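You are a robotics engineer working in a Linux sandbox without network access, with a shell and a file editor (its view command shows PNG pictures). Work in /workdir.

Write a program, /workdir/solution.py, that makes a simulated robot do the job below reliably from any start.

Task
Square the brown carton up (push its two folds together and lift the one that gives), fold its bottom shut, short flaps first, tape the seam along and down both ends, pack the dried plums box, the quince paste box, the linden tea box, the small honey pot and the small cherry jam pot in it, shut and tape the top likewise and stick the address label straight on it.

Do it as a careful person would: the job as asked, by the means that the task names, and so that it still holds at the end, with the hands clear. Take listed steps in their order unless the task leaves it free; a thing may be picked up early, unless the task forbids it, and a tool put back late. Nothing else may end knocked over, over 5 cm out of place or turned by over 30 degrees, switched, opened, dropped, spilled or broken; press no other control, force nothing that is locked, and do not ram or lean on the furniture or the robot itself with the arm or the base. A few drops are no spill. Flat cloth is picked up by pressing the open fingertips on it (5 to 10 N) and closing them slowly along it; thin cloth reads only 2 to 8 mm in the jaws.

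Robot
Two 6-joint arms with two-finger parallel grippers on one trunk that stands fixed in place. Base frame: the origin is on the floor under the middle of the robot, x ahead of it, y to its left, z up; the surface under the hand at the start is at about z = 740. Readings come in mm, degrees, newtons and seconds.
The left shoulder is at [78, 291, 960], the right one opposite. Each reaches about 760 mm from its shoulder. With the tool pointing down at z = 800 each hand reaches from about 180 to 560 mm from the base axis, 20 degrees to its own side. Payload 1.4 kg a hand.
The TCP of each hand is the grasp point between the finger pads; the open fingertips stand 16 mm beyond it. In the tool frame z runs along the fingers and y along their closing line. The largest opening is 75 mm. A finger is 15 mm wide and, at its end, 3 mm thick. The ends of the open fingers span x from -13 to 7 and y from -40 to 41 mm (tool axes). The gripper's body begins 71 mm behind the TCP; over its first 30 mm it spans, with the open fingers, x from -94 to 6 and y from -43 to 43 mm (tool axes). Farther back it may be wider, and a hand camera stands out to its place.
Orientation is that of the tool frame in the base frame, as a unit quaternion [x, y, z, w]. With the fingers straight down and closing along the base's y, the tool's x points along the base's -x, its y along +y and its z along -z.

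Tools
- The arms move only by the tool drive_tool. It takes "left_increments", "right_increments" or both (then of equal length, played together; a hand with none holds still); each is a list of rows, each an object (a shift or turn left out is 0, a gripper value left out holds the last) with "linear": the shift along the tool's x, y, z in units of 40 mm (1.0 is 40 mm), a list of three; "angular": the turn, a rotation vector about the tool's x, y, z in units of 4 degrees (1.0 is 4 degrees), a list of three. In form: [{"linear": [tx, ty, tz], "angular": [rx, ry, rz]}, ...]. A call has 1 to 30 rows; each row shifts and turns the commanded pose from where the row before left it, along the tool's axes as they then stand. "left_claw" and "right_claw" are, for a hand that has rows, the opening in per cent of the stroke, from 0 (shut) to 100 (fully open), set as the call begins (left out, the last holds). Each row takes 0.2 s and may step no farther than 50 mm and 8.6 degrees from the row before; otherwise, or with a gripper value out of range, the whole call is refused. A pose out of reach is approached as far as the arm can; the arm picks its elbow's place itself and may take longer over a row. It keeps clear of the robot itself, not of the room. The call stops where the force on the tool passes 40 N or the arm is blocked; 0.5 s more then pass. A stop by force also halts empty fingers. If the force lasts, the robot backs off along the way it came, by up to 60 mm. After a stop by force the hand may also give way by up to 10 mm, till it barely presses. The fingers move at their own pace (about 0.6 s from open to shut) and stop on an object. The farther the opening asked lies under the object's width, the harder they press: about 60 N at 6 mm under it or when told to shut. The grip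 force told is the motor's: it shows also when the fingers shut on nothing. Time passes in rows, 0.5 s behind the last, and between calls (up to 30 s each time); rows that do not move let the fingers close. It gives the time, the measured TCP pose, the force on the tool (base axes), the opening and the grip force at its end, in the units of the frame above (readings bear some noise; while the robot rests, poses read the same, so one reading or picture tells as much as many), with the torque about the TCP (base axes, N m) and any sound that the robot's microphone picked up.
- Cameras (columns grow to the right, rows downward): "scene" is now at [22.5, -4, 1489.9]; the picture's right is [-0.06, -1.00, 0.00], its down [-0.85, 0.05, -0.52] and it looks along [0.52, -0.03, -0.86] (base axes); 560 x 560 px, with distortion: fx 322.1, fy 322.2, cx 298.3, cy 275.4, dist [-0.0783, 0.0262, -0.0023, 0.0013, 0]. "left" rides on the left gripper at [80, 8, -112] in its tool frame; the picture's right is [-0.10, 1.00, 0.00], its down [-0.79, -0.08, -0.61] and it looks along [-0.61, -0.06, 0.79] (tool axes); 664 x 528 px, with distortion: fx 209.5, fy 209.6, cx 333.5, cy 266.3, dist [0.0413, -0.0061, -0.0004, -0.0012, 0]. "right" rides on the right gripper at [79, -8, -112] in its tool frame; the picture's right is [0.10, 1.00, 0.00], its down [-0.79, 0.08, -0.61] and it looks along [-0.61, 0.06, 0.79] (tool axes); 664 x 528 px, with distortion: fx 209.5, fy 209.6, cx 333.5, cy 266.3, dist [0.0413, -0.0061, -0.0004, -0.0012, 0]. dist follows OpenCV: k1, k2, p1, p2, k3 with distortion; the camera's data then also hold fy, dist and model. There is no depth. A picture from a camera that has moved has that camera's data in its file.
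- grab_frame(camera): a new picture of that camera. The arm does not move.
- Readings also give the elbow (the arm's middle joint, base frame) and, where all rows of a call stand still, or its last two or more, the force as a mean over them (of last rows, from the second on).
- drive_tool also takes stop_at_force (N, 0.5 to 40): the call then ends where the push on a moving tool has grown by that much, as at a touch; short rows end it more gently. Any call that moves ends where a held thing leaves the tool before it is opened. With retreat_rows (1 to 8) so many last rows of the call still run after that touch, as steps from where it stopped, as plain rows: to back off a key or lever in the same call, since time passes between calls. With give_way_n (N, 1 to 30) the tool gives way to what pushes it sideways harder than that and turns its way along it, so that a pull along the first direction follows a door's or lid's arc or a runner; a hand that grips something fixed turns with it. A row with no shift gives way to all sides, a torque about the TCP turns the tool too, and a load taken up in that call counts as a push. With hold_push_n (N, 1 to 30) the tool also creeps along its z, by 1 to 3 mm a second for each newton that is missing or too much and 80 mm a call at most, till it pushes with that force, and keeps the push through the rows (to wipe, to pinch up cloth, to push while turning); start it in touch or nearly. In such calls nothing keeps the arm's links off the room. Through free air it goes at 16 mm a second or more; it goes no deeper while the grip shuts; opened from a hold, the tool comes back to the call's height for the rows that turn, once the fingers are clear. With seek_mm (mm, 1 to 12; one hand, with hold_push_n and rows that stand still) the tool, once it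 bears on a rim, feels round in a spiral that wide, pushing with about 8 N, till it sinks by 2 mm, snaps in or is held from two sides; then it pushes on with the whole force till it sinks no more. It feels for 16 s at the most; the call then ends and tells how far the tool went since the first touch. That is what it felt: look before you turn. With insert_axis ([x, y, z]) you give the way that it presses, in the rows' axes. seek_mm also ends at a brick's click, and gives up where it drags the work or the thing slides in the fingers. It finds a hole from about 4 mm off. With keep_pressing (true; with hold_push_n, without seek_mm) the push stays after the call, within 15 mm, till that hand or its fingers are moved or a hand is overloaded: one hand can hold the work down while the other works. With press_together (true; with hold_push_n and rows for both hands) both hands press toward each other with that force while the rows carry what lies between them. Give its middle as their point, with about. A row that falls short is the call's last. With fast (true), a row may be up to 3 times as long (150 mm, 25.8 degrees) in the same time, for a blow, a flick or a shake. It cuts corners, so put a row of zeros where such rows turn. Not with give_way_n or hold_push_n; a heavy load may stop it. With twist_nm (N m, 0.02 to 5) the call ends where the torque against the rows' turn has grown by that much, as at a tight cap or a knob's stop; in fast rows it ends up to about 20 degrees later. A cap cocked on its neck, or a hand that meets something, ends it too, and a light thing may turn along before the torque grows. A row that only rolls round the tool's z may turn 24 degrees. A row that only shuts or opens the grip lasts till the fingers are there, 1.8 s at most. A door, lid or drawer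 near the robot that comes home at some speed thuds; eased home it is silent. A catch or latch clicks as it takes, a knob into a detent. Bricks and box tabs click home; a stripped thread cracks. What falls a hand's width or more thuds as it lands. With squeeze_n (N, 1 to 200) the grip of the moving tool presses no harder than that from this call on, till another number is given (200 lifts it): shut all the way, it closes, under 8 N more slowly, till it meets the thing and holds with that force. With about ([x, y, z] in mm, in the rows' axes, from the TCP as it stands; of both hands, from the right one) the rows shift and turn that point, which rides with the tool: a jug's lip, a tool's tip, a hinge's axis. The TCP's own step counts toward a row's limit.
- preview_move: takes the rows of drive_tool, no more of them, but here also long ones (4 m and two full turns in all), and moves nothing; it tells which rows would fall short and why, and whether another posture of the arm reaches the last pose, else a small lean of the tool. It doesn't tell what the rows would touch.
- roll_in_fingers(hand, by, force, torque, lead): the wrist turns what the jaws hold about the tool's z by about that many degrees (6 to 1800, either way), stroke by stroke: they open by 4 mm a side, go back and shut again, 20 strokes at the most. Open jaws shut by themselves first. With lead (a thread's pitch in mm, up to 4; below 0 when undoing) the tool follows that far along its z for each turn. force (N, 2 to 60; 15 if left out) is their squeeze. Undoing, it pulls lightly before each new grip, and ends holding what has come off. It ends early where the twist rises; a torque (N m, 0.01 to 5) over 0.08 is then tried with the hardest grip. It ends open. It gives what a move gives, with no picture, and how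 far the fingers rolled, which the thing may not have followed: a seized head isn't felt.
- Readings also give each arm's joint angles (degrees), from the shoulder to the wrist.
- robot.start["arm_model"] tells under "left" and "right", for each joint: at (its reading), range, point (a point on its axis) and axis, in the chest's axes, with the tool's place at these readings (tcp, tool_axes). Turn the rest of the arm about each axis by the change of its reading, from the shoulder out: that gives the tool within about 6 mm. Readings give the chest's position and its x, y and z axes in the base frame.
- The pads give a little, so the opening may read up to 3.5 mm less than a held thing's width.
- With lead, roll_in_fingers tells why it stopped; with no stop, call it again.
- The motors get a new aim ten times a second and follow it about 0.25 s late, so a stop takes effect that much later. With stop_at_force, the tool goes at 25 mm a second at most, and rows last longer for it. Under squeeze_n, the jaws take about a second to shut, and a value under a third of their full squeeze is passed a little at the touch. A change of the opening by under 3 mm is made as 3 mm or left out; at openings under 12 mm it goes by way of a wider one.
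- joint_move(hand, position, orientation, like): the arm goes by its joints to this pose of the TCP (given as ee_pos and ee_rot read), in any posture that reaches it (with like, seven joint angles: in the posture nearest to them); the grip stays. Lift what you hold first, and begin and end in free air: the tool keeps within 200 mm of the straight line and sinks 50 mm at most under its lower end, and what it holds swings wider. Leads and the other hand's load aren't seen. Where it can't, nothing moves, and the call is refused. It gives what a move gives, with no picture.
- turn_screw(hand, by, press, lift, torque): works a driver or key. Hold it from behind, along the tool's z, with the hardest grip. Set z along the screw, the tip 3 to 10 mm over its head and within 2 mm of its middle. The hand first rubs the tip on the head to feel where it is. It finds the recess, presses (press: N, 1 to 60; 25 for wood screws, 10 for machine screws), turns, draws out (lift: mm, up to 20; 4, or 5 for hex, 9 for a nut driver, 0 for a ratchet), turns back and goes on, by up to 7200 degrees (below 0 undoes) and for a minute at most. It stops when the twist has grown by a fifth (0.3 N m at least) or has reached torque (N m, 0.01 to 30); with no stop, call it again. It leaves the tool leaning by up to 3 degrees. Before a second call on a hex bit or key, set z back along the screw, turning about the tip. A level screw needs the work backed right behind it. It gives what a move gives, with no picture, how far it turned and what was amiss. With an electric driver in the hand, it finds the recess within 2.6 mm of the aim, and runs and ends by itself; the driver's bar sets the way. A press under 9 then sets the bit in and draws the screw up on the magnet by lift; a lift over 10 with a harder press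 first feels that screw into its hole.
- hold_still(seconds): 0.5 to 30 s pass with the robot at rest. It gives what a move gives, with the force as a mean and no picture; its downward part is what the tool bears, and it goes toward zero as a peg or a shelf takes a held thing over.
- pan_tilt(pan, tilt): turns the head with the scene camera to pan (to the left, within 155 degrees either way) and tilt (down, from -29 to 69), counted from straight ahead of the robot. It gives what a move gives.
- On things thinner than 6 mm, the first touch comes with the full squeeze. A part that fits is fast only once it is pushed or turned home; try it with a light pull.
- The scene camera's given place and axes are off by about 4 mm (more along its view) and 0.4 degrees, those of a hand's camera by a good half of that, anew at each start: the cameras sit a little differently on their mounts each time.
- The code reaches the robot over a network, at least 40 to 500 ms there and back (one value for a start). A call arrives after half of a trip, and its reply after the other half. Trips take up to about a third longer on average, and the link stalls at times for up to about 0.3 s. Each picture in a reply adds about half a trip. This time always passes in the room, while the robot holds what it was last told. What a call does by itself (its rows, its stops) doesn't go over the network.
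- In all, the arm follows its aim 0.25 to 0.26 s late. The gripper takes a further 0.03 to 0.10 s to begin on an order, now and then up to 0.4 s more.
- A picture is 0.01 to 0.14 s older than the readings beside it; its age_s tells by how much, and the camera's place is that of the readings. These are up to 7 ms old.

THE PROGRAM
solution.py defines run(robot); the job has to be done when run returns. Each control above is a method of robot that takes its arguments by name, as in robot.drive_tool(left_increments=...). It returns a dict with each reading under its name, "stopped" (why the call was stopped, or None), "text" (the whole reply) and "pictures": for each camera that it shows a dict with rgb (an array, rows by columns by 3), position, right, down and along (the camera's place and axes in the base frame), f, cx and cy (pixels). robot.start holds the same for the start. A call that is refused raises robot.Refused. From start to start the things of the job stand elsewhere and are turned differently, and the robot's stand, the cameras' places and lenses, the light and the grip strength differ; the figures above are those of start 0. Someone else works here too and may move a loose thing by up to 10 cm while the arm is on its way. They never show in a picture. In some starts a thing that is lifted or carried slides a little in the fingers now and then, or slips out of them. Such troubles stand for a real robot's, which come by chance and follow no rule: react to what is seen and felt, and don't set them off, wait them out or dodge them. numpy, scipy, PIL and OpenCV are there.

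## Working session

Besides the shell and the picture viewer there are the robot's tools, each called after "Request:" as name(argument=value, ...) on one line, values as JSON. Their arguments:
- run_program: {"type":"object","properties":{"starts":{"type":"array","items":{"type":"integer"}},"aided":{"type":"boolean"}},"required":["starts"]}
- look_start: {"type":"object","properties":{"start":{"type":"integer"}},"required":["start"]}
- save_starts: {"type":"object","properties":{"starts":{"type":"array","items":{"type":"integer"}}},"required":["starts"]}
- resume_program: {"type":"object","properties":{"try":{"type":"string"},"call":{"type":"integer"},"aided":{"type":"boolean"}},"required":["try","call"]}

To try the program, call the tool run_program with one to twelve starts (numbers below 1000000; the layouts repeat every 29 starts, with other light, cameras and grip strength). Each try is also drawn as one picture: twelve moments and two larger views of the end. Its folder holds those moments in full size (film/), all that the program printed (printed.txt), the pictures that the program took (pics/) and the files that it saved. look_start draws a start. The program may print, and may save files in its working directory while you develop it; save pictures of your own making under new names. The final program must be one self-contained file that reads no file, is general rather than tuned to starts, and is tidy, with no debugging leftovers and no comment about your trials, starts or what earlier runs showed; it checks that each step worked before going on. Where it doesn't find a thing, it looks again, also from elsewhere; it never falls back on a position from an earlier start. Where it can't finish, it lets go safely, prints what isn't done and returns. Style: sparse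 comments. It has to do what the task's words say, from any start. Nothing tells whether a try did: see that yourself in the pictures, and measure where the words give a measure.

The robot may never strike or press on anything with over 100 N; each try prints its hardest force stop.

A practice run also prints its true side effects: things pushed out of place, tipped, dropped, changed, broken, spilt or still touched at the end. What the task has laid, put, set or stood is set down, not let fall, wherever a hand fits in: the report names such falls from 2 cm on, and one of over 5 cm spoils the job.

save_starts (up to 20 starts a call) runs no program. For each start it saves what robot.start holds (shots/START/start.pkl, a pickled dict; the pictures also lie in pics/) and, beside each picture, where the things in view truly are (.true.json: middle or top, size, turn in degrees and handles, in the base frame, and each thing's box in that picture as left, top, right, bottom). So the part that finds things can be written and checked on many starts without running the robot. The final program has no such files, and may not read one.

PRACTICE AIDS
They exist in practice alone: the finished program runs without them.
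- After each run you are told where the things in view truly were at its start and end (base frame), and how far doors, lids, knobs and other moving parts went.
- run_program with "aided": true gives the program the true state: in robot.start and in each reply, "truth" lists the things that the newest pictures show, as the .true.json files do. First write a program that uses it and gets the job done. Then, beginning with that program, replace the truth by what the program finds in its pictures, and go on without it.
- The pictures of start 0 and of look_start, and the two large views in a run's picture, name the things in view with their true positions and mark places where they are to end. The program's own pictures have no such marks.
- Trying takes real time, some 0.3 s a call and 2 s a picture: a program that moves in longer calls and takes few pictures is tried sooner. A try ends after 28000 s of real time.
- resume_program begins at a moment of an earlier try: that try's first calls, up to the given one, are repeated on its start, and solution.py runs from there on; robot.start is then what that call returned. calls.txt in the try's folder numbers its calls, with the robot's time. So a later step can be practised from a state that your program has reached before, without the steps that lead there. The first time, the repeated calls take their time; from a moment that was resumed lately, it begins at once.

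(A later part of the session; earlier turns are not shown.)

```bash
cd /workdir; for d in runs/105_*; do echo "== $d"; grep -E "TROUBLE|TEXT|END|resume" $d/log.txt | grep -v "heard: snap$" | cut -c1-230; done; cat /tmp/dry2.txt
```

```text
== runs/105_start31
   TEXT 136 stopped in row 5 (right hand): the held thing left the tool; the commanded pose is now the measured one
  136   186   resume stopped in row 5 (right hand): the held thing left take_up:111<set_aside:64<attempt:247
  136   186 TROUBLE Trouble('stopped in row 5 (right hand): the held thing left the tool; the commanded pose is now the measured one') resume:72<drive:63<push:94<slide:97<take_up:111<set_aside:64<attempt:247
  154   203 TROUBLE Trouble('the honey pot is not where it was') confirm:225<reach:71<take_up:104<set_aside:64<attempt:247
   TEXT 668 stopped in row 6 (left hand): the arm was blocked (hand on something outside); the commanded pose is now the measured one
  668  1067   resume stopped in row 6 (left hand): the arm was blocked  lean_on:87<lay_tape:173<tape_up:202<attempt:247
   TEXT 840 stopped in row 4 (right hand): the held thing left the tool; the commanded pose is now the measured one
  840  1355   resume stopped in row 4 (right hand): the held thing left pack:96<attempt:247
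  840  1355 TROUBLE Trouble('stopped in row 4 (right hand): the held thing left the tool; the commanded pose is now the measured one') resume:72<drive:63<travel:123<come:135<pack:96<attempt:247
   TEXT 1090 stopped in row 21 (left hand): the arm was blocked; the commanded pose is now the measured one
 1090  1782   resume stopped in row 21 (left hand): the arm was blocked crease:271<tape_up:195<attempt:247
   TEXT 1091 stopped in row 5 (left hand): the arm was blocked; the commanded pose is now the measured one
 1091  1784   resume stopped in row 5 (left hand): the arm was blocked; crease:271<tape_up:195<attempt:247
   TEXT 1143 heard: snap, rip
 1332  2205 END ALL DONE
== runs/105_start38
   TEXT 897 stopped in row 21 (left hand): the arm was blocked; the commanded pose is now the measured one
  897  1622   resume stopped in row 21 (left hand): the arm was blocked crease:271<tape_up:195<attempt:247
   TEXT 931 stopped in row 17 (left hand): the arm was blocked (hand on something outside); the commanded pose is now the measured one
  931  1684   resume stopped in row 17 (left hand): the arm was blocked lay_tape:149<tape_up:202<attempt:247
 1144  2079 END ALL DONE
== runs/105_start45
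   TEXT 224 stopped in row 13 (right hand): the held thing left the tool; the commanded pose is now the measured one
  224   290   resume stopped in row 13 (right hand): the held thing lef put_down:124<set_aside:65<attempt:247
  224   290 TROUBLE Trouble('stopped in row 13 (right hand): the held thing left the tool; the commanded pose is now the measured one') resume:72<drive:63<travel:123<come:135<put_down:124<set_aside:65<attempt:247
  453   670 TROUBLE Trouble('the right hand cannot reach along its path') push:91<fold_short:221<attempt:247
  473   702 TROUBLE Trouble('no free way for the carton') way:150<ready:268<fold_long:239<attempt:247
  479   706 TROUBLE Trouble('no free way for the carton') way:150<ready:268<fold_long:239<attempt:247
  485   710 TROUBLE Trouble('no free way for the carton') way:150<ready:268<fold_long:239<attempt:247
  491   716 TROUBLE Trouble('no free way for the carton') way:150<ready:268<fold_long:239<attempt:247
  497   720 TROUBLE Trouble('no free way for the carton') way:150<ready:268<fold_long:239<attempt:247
  503   725 TROUBLE Trouble('no free way for the carton') way:150<ready:268<fold_long:239<attempt:247
  506   725 END GAVE UP at fold a long flap of the bottom
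== runs/105_start48
  106   156 TROUBLE Trouble('the dried plums box is not where it was') confirm:225<reach:71<take_up:104<set_aside:64<attempt:247
  726  1294 TROUBLE Trouble('something is in the way of the fingers') reach:77<take_up:104<pack:94<attempt:247
 1180  2157 END ALL DONE
== runs/105_start50
  132   187 TROUBLE Trouble('the dried plums box is not where it was') confirm:225<reach:71<take_up:104<set_aside:64<attempt:247
   TEXT 194 stopped in row 3 (left hand): the force on the tool passed its limit at 40 N (the readings are from after the stop); the commanded pose is now the mea
  194   267   resume stopped in row 3 (left hand): the force on the too drag:171<coax:193<set_aside:57<attempt:247
  194   267 TROUBLE Trouble('stopped in row 3 (left hand): the force on the tool passed its limit at 40 N (the readings are from after the stop); the commanded pose is now the measured one') resume:72<drive:63<push:94<drag:171<coa
 1251  2169 END ALL DONE
== runs/105_start52
  162   234 TROUBLE Trouble('the cherry jam pot is not where it was') confirm:225<reach:71<take_up:104<set_aside:64<attempt:247
   TEXT 322 stopped in row 26 (right hand): the force on the tool passed its limit at 40 N (the readings are from after the stop); the commanded pose is now the m
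  322   478   resume stopped in row 26 (right hand): the force on the t both:101<square_up:115<attempt:247
  322   478 TROUBLE Trouble('stopped in row 26 (right hand): the force on the tool passed its limit at 40 N (the readings are from after the stop); the commanded pose is now the measured one') resume:72<drive:63<push:94<both:101<s
  589   997 TROUBLE Trouble('the flaps do not go down') lay_tape:151<tape_up:202<attempt:247
  639  1070 TROUBLE Trouble('the flaps do not go down') lay_tape:151<tape_up:202<attempt:247
  684  1138 TROUBLE Trouble('the flaps do not go down') lay_tape:151<tape_up:202<attempt:247
   TEXT 724 stopped in row 5 (right hand): the held thing left the tool; the commanded pose is now the measured one
  724  1194   resume stopped in row 5 (right hand): the held thing left take_up:111<tape_up:200<attempt:247
  724  1194 TROUBLE Trouble('stopped in row 5 (right hand): the held thing left the tool; the commanded pose is now the measured one') resume:72<drive:63<push:94<slide:97<take_up:111<tape_up:200<attempt:247
  761  1247 TROUBLE Trouble('the flaps do not go down') lay_tape:151<tape_up:202<attempt:247
   TEXT 942 stopped in row 4 (right hand): the held thing left the tool; the commanded pose is now the measured one
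  942  1553   resume stopped in row 4 (right hand): the held thing left both:235<turn_over:249<attempt:247
 1502  2571 END ALL DONE
== runs/105_start61
   TEXT 642 stopped in row 4 (right hand): the held thing left the tool; the commanded pose is now the measured one
  642  1102   resume stopped in row 4 (right hand): the held thing left both:235<turn_over:249<attempt:247
 1236  2147 END ALL DONE
== runs/105_start62
   TEXT 539 stopped in row 6 (left hand): the arm was blocked (hand on something outside); the commanded pose is now the measured one
  539   913   resume stopped in row 6 (left hand): the arm was blocked  lean_on:87<lay_tape:173<tape_up:202<attempt:247
   TEXT 826 left hand out of reach, approached as far as the arm can: row 1 (row 1: the arm can't take that pose from this posture; short by 0.0 mm and 3.0 degree
   TEXT 927 stopped in row 21 (left hand): the arm was blocked (hand on something outside); the commanded pose is now the measured one
  927  1618   resume stopped in row 21 (left hand): the arm was blocked crease:271<tape_up:195<attempt:247
   TEXT 1014 right hand out of reach, approached as far as the arm can: row 2 (row 2: the arm would meet the other arm; short by 5.0 mm and 1.0 degrees)
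 1014  1752   resume an arm fell short of its path roll:127<round_edge:135<lay_tape:174<tape_up:202<attempt:247
 1168  2063 END ALL DONE
== runs/105_start64
   TEXT 111 stopped in row 8 (left hand): the held thing left the tool; the commanded pose is now the measured one
  111   165   resume stopped in row 8 (left hand): the held thing left  put_down:124<set_aside:65<attempt:247
  111   165 TROUBLE Trouble('stopped in row 8 (left hand): the held thing left the tool; the commanded pose is now the measured one') resume:72<drive:63<travel:123<come:135<put_down:124<set_aside:65<attempt:247
   TEXT 557 stopped in row 21 (left hand): the arm was blocked; the commanded pose is now the measured one
  557  1010   resume stopped in row 21 (left hand): the arm was blocked crease:271<tape_up:195<attempt:247
   TEXT 1028 left hand out of reach, approached as far as the arm can: row 14 (row 14: the arm would meet the robot's body; short by 3.0 mm and 3.0 degrees)
 1028  1871   resume an arm fell short of its path swing:163<fold_long:254<attempt:247
   TEXT 1069 stopped in row 21 (left hand): the arm was blocked; the commanded pose is now the measured one
 1069  1948   resume stopped in row 21 (left hand): the arm was blocked crease:271<tape_up:195<attempt:247
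   TEXT 1274 stopped in row 5 (right hand): the held thing left the tool; the commanded pose is now the measured one
 1274  2328   resume stopped in row 5 (right hand): the held thing left take_up:111<carry_gun:73<move_gun:73<attempt:247
 1274  2328 TROUBLE Trouble('stopped in row 5 (right hand): the held thing left the tool; the commanded pose is now the measured one') resume:72<drive:63<push:94<slide:97<take_up:111<carry_gun:73<move_gun:73<attempt:247
 1316  2388 END ALL DONE
== runs/105_start66
   TEXT 382 stopped in row 14 (left hand): the arm was blocked; the commanded pose is now the measured one
  382   729   resume stopped in row 14 (left hand): the arm was blocked swing:163<fold_long:254<attempt:247
   TEXT 417 stopped in row 21 (left hand): the arm was blocked; the commanded pose is now the measured one
  417   806   resume stopped in row 21 (left hand): the arm was blocked crease:271<tape_up:195<attempt:247
   TEXT 574 stopped in row 16 (right hand): the held thing left the tool; the commanded pose is now the measured one
  574  1114   resume stopped in row 16 (right hand): the held thing lef both:235<turn_over:244<attempt:247
  651  1268 TROUBLE NoRoom('there is no room to work on the carton') enough:54<ready:276<pack:88<attempt:247
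  657  1280 TROUBLE NoRoom('there is no room to work on the carton') enough:54<ready:276<pack:88<attempt:247
  663  1292 TROUBLE NoRoom('there is no room to work on the carton') enough:54<ready:276<pack:88<attempt:247
  669  1302 TROUBLE NoRoom('there is no room to work on the carton') enough:54<ready:276<pack:88<attempt:247
  675  1314 TROUBLE NoRoom('there is no room to work on the carton') enough:54<ready:276<pack:88<attempt:247
  681  1324 TROUBLE NoRoom('there is no room to work on the carton') enough:54<ready:276<pack:88<attempt:247
  687  1336 TROUBLE NoRoom('there is no room to work on the carton') enough:54<ready:276<pack:88<attempt:247
  693  1350 TROUBLE NoRoom('there is no room to work on the carton') enough:54<ready:276<pack:88<attempt:247
  696  1350 END GAVE UP at pack the linden tea box
== runs/105_start71
   TEXT 353 right hand out of reach, approached as far as the arm can: row 1 (row 1: the arm can't take that pose from this posture; short by 0.0 mm and 3.0 degre
   TEXT 1059 stopped in row 21 (left hand): the arm was blocked (hand on something outside); the commanded pose is now the measured one
 1059  1994   resume stopped in row 21 (left hand): the arm was blocked crease:271<tape_up:195<attempt:247
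 1298  2458 END ALL DONE
== runs/105_start72
   TEXT 550 right hand out of reach, approached as far as the arm can: row 3 (row 3: the arm would meet the other arm; short by 5.0 mm and 0.0 degrees)
  550   940   resume an arm fell short of its path roll:127<round_edge:135<lay_tape:174<tape_up:202<attempt:247
   TEXT 632 stopped in row 3 (right hand): the held thing left the tool; the commanded pose is now the measured one
  632  1099   resume stopped in row 3 (right hand): the held thing left both:235<turn_over:249<attempt:247
 1225  2170 END ALL DONE
1 (1): ok sim 1507s cpu 46s calls 455
0 (0): ok sim 1514s cpu 52s calls 459
2 (2): ok sim 1575s cpu 64s calls 473
9 (9): ok sim 1514s cpu 73s calls 457
10 (10): ok sim 1487s cpu 80s calls 453
11 (11): ok sim 1523s cpu 73s calls 459
14 (14): ok sim 1574s cpu 54s calls 475
12 (12): ok sim 1510s cpu 82s calls 452
15 (15): ok sim 1534s cpu 65s calls 466
17 (17): ok sim 1540s cpu 76s calls 463
18 (18): ok sim 1555s cpu 67s calls 468
20 (20): ok sim 1471s cpu 85s calls 441
23 (23): ok sim 1585s cpu 72s calls 479
24 (24): ok sim 1528s cpu 52s calls 466
25 (25): ok sim 1515s cpu 61s calls 452
26 (26): ok sim 1483s cpu 53s calls 451
27 (27): ok sim 1548s cpu 52s calls 469
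```

```bash
cd /workdir; cat src/h_folding.py
```

```text
from g_hands import *


# ---------------------------------------------------------------- squaring, standing up and folding

HANGING = 68      # how steeply the carton hangs from a flap
CREASE_TIME = 10      # seconds that a crease is held so that it sets
STROKE = np.array([0, 30, 60, 90, 115, 135])
LONG_FOLD, LONG_REST = 76, 43


def stopping(base, tilt, angle, out=0., up=0.):
    """The left hand at the fold that stays on the table."""
    place = xyz(0, 113 + out, up + np.interp(angle, [60, 115], [-2, 0]))
    return base @ tip_at(place, turn(X, -np.interp(angle, [60, 120], [30, 58])) @ DOWN @ turn(Y, tilt), xyz(np.sign(tilt) * -5, 0, 15))


def lifting(base, angle, out=0., up=0.):
    """The right hand at the fold that gives."""
    axes = turn(X, np.interp(angle, [30, 90], [6, -18])) @ turn(Y, -np.interp(angle, [10, 70], [0, 20])) @ DOWN
    place = xyz(0, -110 - out, 6 + up) + turn(X, -angle) @ -Y * 150
    return base @ tip_at(place, axes, xyz(0, 6, np.interp(angle, [2, 60], [3, 5])))


def overfolding(base, angle, out=0.):
    """The right hand on the short wall, pushing the carton past square so that it springs back to square."""
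    place = np.array([0, -110, 2]) + turn(X, -angle) @ [0, -128, -2 - out]
    return base @ tip_at(place, turn(X, np.interp(angle, [90, 110, 150], [18, 35, 25])) @ turn(Y, -20) @ DOWN, Z * 15)


def squeezing(base, angle):
    """The right hand's force, along the diagonal so that the carton does not tip."""
    diagonal = 220 * Y - turn(X, -angle) @ -Y * 150
    size = np.interp(angle, [8, 17, 30, 45, 60, 90], [22, 15, 8.5, 5.5, 4.2, 3.2]) / np.linalg.norm(diagonal, axis=-1)
    return (diagonal * size[..., None] + xyz(0, 0, -np.interp(angle, [20, 60, 90], [0, 1.2, 6]))) @ base[:3, :3].T


def raising(base, goal, share):
    """The upper bottom flap's frame as the carton is swung up (share 0 to 1), set on an edge and tipped upright at goal (1 to 2)."""
    tilt, bend = np.interp(share, [0, 1, 2], [0, HANGING, 90]), np.interp(share, [0, .35, 1, 2], [22, 11, 9, -10])
    start, end = spot(base), spot(goal) - [0, 0, 90]
    end[2] = start[2] + wrap(end[2] - start[2])
    edge = np.array([HALF[2] + FLAP, 0, -OUTSIDE[1]])
    end[:2] += level(end[2])[:2] * (-(turn(Y, HANGING) @ edge)[0] - OUTSIDE[1])
    x, y, yaw = np.moveaxis(start + np.multiply.outer(np.minimum(share, 1), end - start), -1, 0)
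    tipping = (turn(Y, np.minimum(tilt, HANGING)) @ edge)[..., 0]
    lift = np.interp(share, [0, .3, .8, 1, 2], [0, 14, 14, -2, 0])
    return stand(x, y, yaw) @ frame(xyz(tipping, 0, lift), turn(Y, tilt)) @ frame([-HALF[2], 0, HALF[1]] - edge, turn(Y, bend))


def raising_pinches():
    along, slant, flip, hinge = ways((-20, 0, 20), range(-40, 41, 10), (0, 180), (26, 34, 42))
    return frame(xyz(-hinge, along, 0), turn(Z, slant) @ pointing(X, -Z) @ turn(Z, flip)), np.abs(slant) * .08 + np.abs(along) * .03 + hinge * .15


def bars(place, yaws, tilt=0):
    """The closed hand's slanted edge laid level about a place, with its tip toward one of the yaws."""
    sway, yaw = ways(range(-40, 41, 5), yaws)
    axes = turn(Y, 12 * np.abs(np.sin(np.radians(sway))) - tilt) @ turn(X, sway) @ turn(Y, -37.5) @ DOWN @ turn(Z, 180)
    return frame(place, turn(Z, yaw)) @ tip_at(X * 54, axes, [-8, 0, 14])


class Folder(Hands):
    creased = False

    def plan_squaring(self, base):
        angles, tilts = (2, 30, 60, 90), np.array([0, -12, -24, 12])
        left = [(stopping(base, tilts, *key), []) for key in ((2, 6, 40), (2,), (128,), (110, 12, 4), (110, 22, 45))]
        right = [(lifting(base, 2, 12, 40), [])] + [(lifting(base, a), []) for a in angles] + [(overfolding(base, a), []) for a in (90, 128)]
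        room, way = self.pick(self.left, left, np.abs(tilts) * .3)
        room = min(room, self.pick(self.right, right)[0])
        return min(room, self.plan_raising(base, base @ stand(-20, 0, 90, 0), [0, .5])[0] + 2) if room > 0 else room, tilts[way]

    def lay_out(self):
        """Slides the flat carton to where both hands can work on it, and gives the left hand's tilt there."""
        leeway = self.gauge(FLAT_FOOT, ['carton'], 70)
        for least in 8, 5, 3, 2, 2, -999:
            flat, (room, tilt) = self.base @ inverse(LOWER_WALL), self.plan_squaring(self.base)
            fit = min(room, leeway(spot(flat))[0] + 20) - 99 * (abs(spot(flat)[2]) > 20)
            if fit >= least or self.opening > 50 or self.opening > 8 and room > 1:
                break
            better, goal = self.site(leeway, *around([450, -70, 0], (150, 150, 12)), lambda pose: self.plan_squaring(pose @ LOWER_WALL)[0])
            if better < max(fit + 2, 0):
                break
            pairs = [[(x, y, 0), (-x, -y, 0)] for x, y in ((0, 150), (85, 125), (-85, 125), (105, 70), (-105, 70), (105, 0))]
            places, above = self.way(self.gauge(FLAT_FOOT, ['carton'], 110), flat, goal), 25 + 150 * np.sin(np.radians(self.opening))
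            self.base = self.drag([self.left, self.right], places, TABLE + 9, pairs, pull=2.5, above=above) @ LOWER_WALL
            self.see_tube()
        enough(room, 'square the carton up')
        return tilt

    def square_up(self):
        self.see_tube()
        if self.opening > 84:
            return True
        tilt = self.lay_out()
        base, start, left, right, down = self.base, self.opening, self.left, self.right, -Z * 4
        stop, lift = partial(stopping, base, tilt), partial(lifting, base)

        def both(angles, poses, forces, share=1.):
            self.push((left, stop(angles), down - forces * [share, share, 0]), (right, poses, forces), most=30, rest=0)

        for arm, place, out, up in (left, stop, 6, 9), (right, lift, 12, 2):
            self.grip(arm, 0)
            self.come(arm, place(start, out, 40))
            self.slide(arm, place(start, out, up), mm=8)
            self.settle(arm, times=2)
        self.push((left, stop(start, 6, np.array([6, 3, 1, 0, 0, 0])), np.outer([0, 0, 0, .4, .7, 1], down)))
        closing = np.linspace(1, 0, 6)[1:]
        self.push((left, stop(start, closing * 6), down), (right, lift(start, closing * 12)))
        angles = np.full(10, start)
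        both(angles, lift(angles), np.outer(np.linspace(.1, 1, 10), squeezing(base, start)))
        angles = np.r_[3:11, 11:31:1.5, 32:91:2]
        angles = angles[angles >= start]
        both(angles, lift(angles), squeezing(base, angles))
        poses = line(right.goal, overfolding(base, 90), 5, 4)
        both(np.full(len(poses), 90), poses, np.tile(base[:3, 1] * 3.3, (len(poses), 1)))
        angles = np.arange(92, 129, 2)
        forces = (turn(X, -angles) @ xyz(0, np.interp(angles, [92, 128], [0, 2.5]), np.interp(angles, [90, 175], [3.3, 5.5]))[..., None])[..., 0]
        both(angles, overfolding(base, angles), forces @ base[:3, :3].T, .7)
        self.wait(CREASE_TIME)
        self.opening, angles = 92, np.arange(126, 79, -3)
        self.push((left, stop(np.maximum(angles, 110), np.linspace(0, 12, len(angles)), 4)), (right, overfolding(base, angles, 3)))
        self.blocks['carton'] = tube(base, self.opening)
        self.push(*[(arm, line(arm.goal, frame(base[:3, 1] * out + Z * 40) @ arm.goal)) for arm, out in ((left, 10), (right, -30))])

    def plan_raising(self, base, goal, shares=(0, .35, .7, 1, 2)):
        grips, cost = raising_pinches()
        stages = [(raising(base, goal, share) @ grips, []) for share in shares]
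        lying = [(pose, half + [8, 0, 0]) for pose, half in tube(base, 90)]
        stages = [(back(stages[0][0], mm), lying) for mm in (75, 0)] + stages[1:] + [(back(stages[-1][0], 60), [])]
        options = [(*self.pick(arm, stages, cost, width=70), arm) for arm in (self.right, self.left)]
        room, way, arm = max(options, key=lambda option: option[0])
        return room, arm, grips[way]

    def stand_up(self):
        if self.box is not None:
            try:
                self.see_box()
                return True
            except Trouble:
                self.box = None
        self.see_tube()
        if self.opening < 78:
            return self.square_up() and False
        base = self.base @ frame(-Y * HALF[1] * 2 * np.cos(np.radians(self.opening)))
        room, goal = self.site(self.gauge(FOOT, ['carton'], 0), *around([400, -70, 98]), lambda pose: self.plan_raising(base, pose)[0])
        enough(room, 'stand the carton up')
        _, arm, grip = self.plan_raising(base, goal)
        first = raising(base, goal, 0) @ grip
        self.reach(arm, lifted(first, -1), 74, 75)
        self.push((arm, line(arm.goal, first, 1)[:3]), **{arm.side + '_claw': 0})
        if not 1.2 < self.grip(arm, 0) < 7:
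            raise Trouble('the fingers have missed the flap')
        self.push((arm, raising(base, goal, np.r_[np.linspace(0, 1, 20)[1:], np.linspace(1, 2, 12)]) @ grip))
        self.note(lifted(goal, ON_FLAPS - TABLE))
        self.release(arm, 60, 60)

    def swing(self, arm, flap, grip, first, last):
        """Turns a pinched flap, pressing the carton on the table meanwhile."""
        faces = flap_frame(self.box, flap, np.linspace(first, last, int(abs(last - first) / 3) + 2)[1:])
        poses = faces @ grip
        self.push((arm, poses, wrench(poses, faces[:, :3, 3], -Z * 8, faces[:, :3, 0] * 250 * np.sign(last - first))), rest=0)

    def unwind(self, arm, flap, grip, first, last):
        """Back to where the flap will rest, so that it does not throw the carton when it is let go."""
        self.push((arm, flap_frame(self.box, flap, np.linspace(first, last, 8)) @ grip))
        self.release(arm, PINCH_WIDTH, 50)

    def bend_out(self, flap):
        """A long flap that leans in would catch the short ones."""
        def plan(box):
            keys, grips = [(box, angle) for angle in (self.angles[flap], -24, -8)], pinches(self.angles)
            return max([(*self.plan_pinch(arm, flap, keys, grips, np.abs(grips[:, 0, 3]) * .03, 8), arm) for arm in self.arms.values()], key=lambda p: p[0])

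        grip, arm = self.ready(plan, [400, -50, 95])
        self.pinch(arm, flap_frame(self.box, flap, self.angles[flap]) @ grip)
        self.swing(arm, flap, grip, self.angles[flap], -24)
        self.angles[flap] = -7
        self.unwind(arm, flap, grip, -24, -8)
        self.see_box()

    def plan_short(self, box):
        plans = []
        for arm, flap in zip(self.arms.values(), SHORT_FLAPS):
            keys = [(apply(flap_frame(box, flap, angle), [0, 4, 55] if angle else [0, 26, 70]),
                     [*panels(box, {**self.angles, **dict.fromkeys(SHORT_FLAPS, angle)}), screen(box[:3, 3], box[:3, 0])]) for angle in STROKE]
            plans.append(self.stroke(arm, keys))
            if plans[-1][0] < 0:
                break
        return min(room for room, _ in plans) + 3, [axes for _, axes in plans]

    def fold_short(self):
        """Both short flaps at once and well past flat, as they spring back."""
        self.see_box()
        if min(self.angles[flap] for flap in SHORT_FLAPS) > 55:
            return True
        for flap in LONG_FLAPS:
            if self.seen[flap] + flap[1] * 1.5 > (-3 if self.setbacks else 2.5):
                self.bend_out(flap)
        axes, = self.ready(self.plan_short, [400, -50, 95])
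        box, deepest = self.box, 135 if self.box[2, 3] == ON_FLAPS else 128

        def both(angles, out, force):
            for arm, flap, own in zip(self.arms.values(), SHORT_FLAPS, axes):
                faces = flap_frame(box, flap, np.array(angles, float))
                places = (faces @ frame(xyz(0, 4 + out, 55)))[..., :3, 3]
                yield arm, tip_at(places, blend(own, STROKE, angles)), -faces[:, :3, 1] * np.reshape(force, (-1, 1))

        first = min(0, *self.angles.values())
        for arm, poses, _ in both([first], 30, 0):
            self.grip(arm, 0)
            self.come(arm, poses[0])
        self.push(*both([first] * 5, np.linspace(24, 0, 5), 0))
        self.note(box, dict.fromkeys(SHORT_FLAPS, 78))
        for angles in np.r_[first:60:3], np.r_[60:deepest:3, [deepest] * 4]:
            self.push(*both(angles, 0, np.interp(angles, [0, 45, deepest - 1, deepest], [.5, 2, 2, 5])), rest=0)
            if max(np.linalg.norm(gap(arm.pose, arm.goal)[:3]) for arm in self.arms.values()) > 42:
                raise Trouble('the short flaps are caught')
        self.push(*both(np.linspace(deepest, 50, 16), 5, 0))
        self.push(*[(arm, line(arm.goal, frame(Z * 50 + box[:3, 0] * SIGN[arm.side] * 30) @ arm.goal)) for arm in self.arms.values()])

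    def plan_long(self, box, flap):
        """The left hand turns the flap by its end; while the other long flap is still up, the right holds the short ones down."""
        grips, flat = end_pinches(), dict.fromkeys(SHORT_FLAPS, 88)
        keys = [(box, angle) for angle in (self.angles[flap], 36, LONG_FOLD, LONG_REST)]
        room, grip = self.plan_pinch(self.left, flap, keys, grips, (grips[:, 2, 3] < 50) * 2., 8, flat)
        if room < 0 or max(self.angles[other] for other in LONG_FLAPS) > 22:
            return room, grip, None
        holds = box @ bars([8, -16 * flap[1], 45], (-10, 0, 10), 8)
        near = [*panels(box, {**self.angles, flap: 30})[6:], *self.balls_at(self.left, flap_frame(box, flap, np.array([0, 36])) @ grip, width=3)]
        spare, hold = self.pick(self.right, [(holds, near), (lifted(holds, 45), near), (frame(Z * 100 - box[:3, 0] * 25) @ holds, near)], excuse=0, press=5)
        return min(room, spare + 2), grip, holds[hold]

    def fold_long(self, flap, wish):
        self.see_box()
        if self.angles[flap] > 22:
            return True
        grip, bar = self.ready(lambda box: self.plan_long(box, flap), wish)
        box, left, right, start = self.box, self.left, self.right, self.angles[flap]
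        self.pinch(left, flap_frame(box, flap, start) @ grip)
        if bar is not None:
            above, heights = frame(Z * 100 - box[:3, 0] * 25) @ bar, np.arange(40, -1, -4)
            self.grip(right, 0)
            self.come(right, above)
            self.slide(right, lifted(bar, 45))
            self.settle(right)
            self.push((right, lifted(bar, heights), np.outer(np.interp(heights, [0, 35], [5, 0]), -Z)))
        self.angles[flap], self.creased = LONG_REST - 6, False
        self.swing(left, flap, grip, start, 36)
        if bar is not None:
            self.slide(right, lifted(bar, 45), above)
            self.park(right)
        self.swing(left, flap, grip, 36, LONG_FOLD)
        self.seen.update(dict.fromkeys(SHORT_FLAPS, 86))
        self.note(box, dict.fromkeys(SHORT_FLAPS, 86))
        self.unwind(left, flap, grip, LONG_FOLD, LONG_REST)

    def crease(self):
        """Presses both long flaps flat once, so that they come to rest close enough for the fingers to span them."""
        holds = np.concatenate([self.box @ bars([x, 0, OUTSIDE[2]], (-100, -90, -80, 80, 90, 100)) for x in (0, -30, 30)])
        stages = [(lifted(holds, 90), []), (holds, moved(self.box, [cuboid(-OUTSIDE, OUTSIDE - Z * 14)]))]
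        room, way, arm = max([(*self.pick(arm, stages, np.arange(len(holds)) * 2 / len(holds), excuse=0, press=12), arm) for arm in self.arms.values()], key=lambda p: p[0])
        self.creased = True
        if room > 2:
            heights = np.arange(80, -1, -4)
            poses, middles = lifted(holds[way], heights), apply(holds[way], [-51, 0, -19]) + np.outer(heights, Z)
            self.grip(arm, 0)
            self.come(arm, lifted(holds[way], 90))
            self.note(self.box, dict.fromkeys(LONG_FLAPS, 48))
            self.push((arm, poses, wrench(poses, middles, np.outer(np.interp(heights, [0, 50, 70], [15, 10, 0]), -Z))), rest=0)
            self.push((arm, poses[::-1], wrench(poses, middles, np.outer(np.interp(heights, [0, 30], [12, 0]), -Z))[::-1]))
```

```bash
cd /workdir; awk '$1>=330 && $1<=480 || /TEXT/' runs/105_start45/log.txt | cut -c1-200; ls runs/105_start45/pics | tail -30
```

```text
   TEXT 224 stopped in row 13 (right hand): the held thing left the tool; the commanded pose is now the measured one
  333   434   tube [461.2  11.6  -1.1] 2 expected [450.   5.   0.]
  333   434   squaring room, tilt 12.61589582449119 -12
  364   504 MARK 13 square the carton up
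  369   514   tube [463.1  14.1  -3. ] 91 expected [461.2  11.6  -1.1]
  369   514    truth base [464.0, 14.0, 742.0] -2.0 []
  370   516 MARK 14 stand the carton up
  371   516   tube [463.1  14.3  -3. ] 91 expected [463.1  14.1  -3. ]
  371   516    truth base [464.0, 14.0, 742.0] -2.0 []
  382   539   grip right 2.7
  387   551 MARK 14 stand the carton up
  391   559   box [427.1 -69.8  92.2] [0, 0, -6, 5] expected [430. -70.  92.] [0, 0, 0, 0]
  391   559    truth  [425.0, -69.0] 92 rb=-0
  392   560 MARK 15 fold the short flaps of the bottom
  393   560   box [427.1 -69.9  92.3] [0, 0, -6, 5] expected [427.1 -69.8  92.2] [0, 0, -6, 5]
  393   560    truth  [425.0, -69.0] 92 rb=-0
  393   560   bend out (0, -1) 4.8
  393   560   carry [427.1 -69.9  92.3] [475. -50. 125.]
  407   581   grip left 2.6
  416   597   box [465.3 -47.6 124.3] [0, 0, 3, 5] expected [475. -50. 125.] [0, 0, -6, 5]
  416   597    truth  [460.0, -34.0] 125 
  416   597   ready room 9
  431   618   grip left 2.6
  439   633   box [465.  -55.5 133.3] [0, 0, 3, 1] expected [465.3 -47.6 124.3] [0, 0, 3, -7]
  439   633    truth  [455.0, -45.0] 133 
  439   633   ready room 11
  453   670 TROUBLE Trouble('the right hand cannot reach along its path') push:91<fold_short:221<attempt:247
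  456   670    truth snap [517.9 -17.7  16.6] z 866.3 skew -31 [0.6, 1.4, 1.4, 0.1]
  470   694 MARK 15 fold the short flaps of the bottom
  471   694   box [2009.7 1396.6  123. ] [78, 78, 3, 1] expected [465.  -55.5 133.3] [78, 78, 3, 1]
  471   694    truth  
  472   702 MARK 16 fold a long flap of the bottom
  473   702   box [2014.7 1400.   122.6] [78, 78, 3, 1] expected [2009.7 1396.6  123. ] [78, 78, 3, 1]
  473   702    truth  
  473   702 TROUBLE Trouble('no free way for the carton') way:150<ready:268<fold_long:239<attempt:247
  476   702    truth snap 
  478   706 MARK 16 fold a long flap of the bottom
  479   706   box [2016.6 1401.3  122.5] [78, 78, 3, 1] expected [2014.7 1400.   122.6] [78, 78, 3, 1]
  479   706    truth  
  479   706 TROUBLE Trouble('no free way for the carton') way:150<ready:268<fold_long:239<attempt:247
530_left.json
530_left.png
531_right.json
531_right.png
532_scene.json
532_scene.png
535_scene.json
535_scene.png
536_left.json
536_left.png
537_right.json
537_right.png
538_scene.json
538_scene.png
541_scene.json
541_scene.png
542_left.json
542_left.png
543_right.json
543_right.png
544_scene.json
544_scene.png
547_scene.json
547_scene.png
548_left.json
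548_left.png
549_right.json
549_right.png
550_scene.json
550_scene.png
```

```bash
cd /workdir; awk '$1>=560 && $1<=660' runs/105_start66/log.txt | cut -c1-200; ls runs/105_start66/pics | tail -30 | head -12
```

```text
  572  1105       l both:235<turn_over:243<attempt:247 [488.  65. 920.] err [ -9.  -2. -20.   1.   4.  -0.] lag 39
  574  1114   resume stopped in row 16 (right hand): the held thing lef both:235<turn_over:244<attempt:247
  575  1116       l both:235<turn_over:244<attempt:247 [483.  37. 947.] err [-14. -26.   2.  -1.  -0.  -3.] lag 3
  575  1116       r both:235<turn_over:244<attempt:247 [ 474. -162.  958.] err [-2. 17. 10.  3. -0.  1.] lag 4
  575  1116       l both:235<turn_over:244<attempt:247 [483.  37. 947.] err [-14. -26.   2.  -1.  -0.  -3.] lag 3
  575  1116       r both:235<turn_over:244<attempt:247 [ 474. -162.  958.] err [-2. 17. 10.  3. -0.  1.] lag 4
  576  1120       l both:235<turn_over:245<attempt:247 [505.  37. 921.] err [  8. -26. 124. -21. -12.  -5.] lag 122
  576  1120       r both:235<turn_over:245<attempt:247 [ 484. -164.  933.] err [  8.  14. 135.  24.   8.  -7.] lag 132
  577  1122       l both:235<turn_over:248<attempt:247 [512.  47. 920.] err [ 15. -16. 120. -20. -13.  -4.] lag 114
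  577  1122       r both:235<turn_over:248<attempt:247 [ 484. -165.  936.] err [  8.  13. 135.  24.   8.  -7.] lag 128
  578  1125       l both:235<turn_over:249<attempt:247 [509. 100. 842.] err [ 6. -1. 19. -3. -2.  0.] lag 27
  578  1125       r both:235<turn_over:249<attempt:247 [ 485. -188.  937.] err [  7.  25. 106.  17.   4.  -5.] lag 104
  579  1126 MARK 19 turn the carton over
  587  1139   box [ 454.1 -178.9   83.5] [11, -23, 4, 0] expected [480. -60.  56.] [0, 0, 0, 0]
  587  1139    truth  tube 90 [ 456.3 -189.6  772.7] x [ -3.7 -98.   19.7] z [-24.8  20.   94.8]
  588  1141 MARK 20 pack the dried plums box
  589  1141   box [ 454.1 -179.    83.5] [15, -23, 4, 0] expected [ 454.1 -178.9   83.5] [11, -23, 4, 0]
  589  1141    truth  tube 90 [ 456.3 -189.6  772.7] x [ -3.7 -98.   19.7] z [-24.8  20.   94.8]
  589  1141   carry [ 454.1 -179.    83.5] [420.   0.  90.]
  606  1175   grip left 2.6
  617  1200   box [423.4  -4.1  89.9] [15, -23, 4, 0] expected [420.   0.  90.] [15, -23, 4, 0]
  617  1200    truth  
  617  1200   ready room 1
  617  1200   see dried plums box [474.  333.1 144.5] err [-2.   0.1 -0.5]
  625  1217   confirm dried plums box moved [2.6 1.8 0.6] err [0.6 1.9 0.1]
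  630  1227   grip left 51.3
  645  1257 MARK 20 pack the dried plums box
  649  1266   box [423.5  -4.3  90. ] [15, -23, 4, 0] expected [423.4  -4.1  89.9] [15, -23, 4, 0]
  649  1266    truth  
  650  1268 MARK 21 pack the linden tea box
  651  1268   box [423.4  -4.2  90. ] [15, -23, 4, 0] expected [423.5  -4.3  90. ] [15, -23, 4, 0]
  651  1268    truth  
  651  1268 TROUBLE NoRoom('there is no room to work on the carton') enough:54<ready:276<pack:88<attempt:247
  654  1268    truth snap 
  656  1280 MARK 21 pack the linden tea box
  657  1280   box [423.5  -4.2  89.9] [15, -23, 4, 0] expected [423.4  -4.2  90. ] [15, -23, 4, 0]
  657  1280    truth  
  657  1280 TROUBLE NoRoom('there is no room to work on the carton') enough:54<ready:276<pack:88<attempt:247
  660  1280    truth snap 
726_left.json
726_left.png
727_right.json
727_right.png
728_scene.json
728_scene.png
731_scene.json
731_scene.png
732_left.json
732_left.png
733_right.json
733_right.png
```

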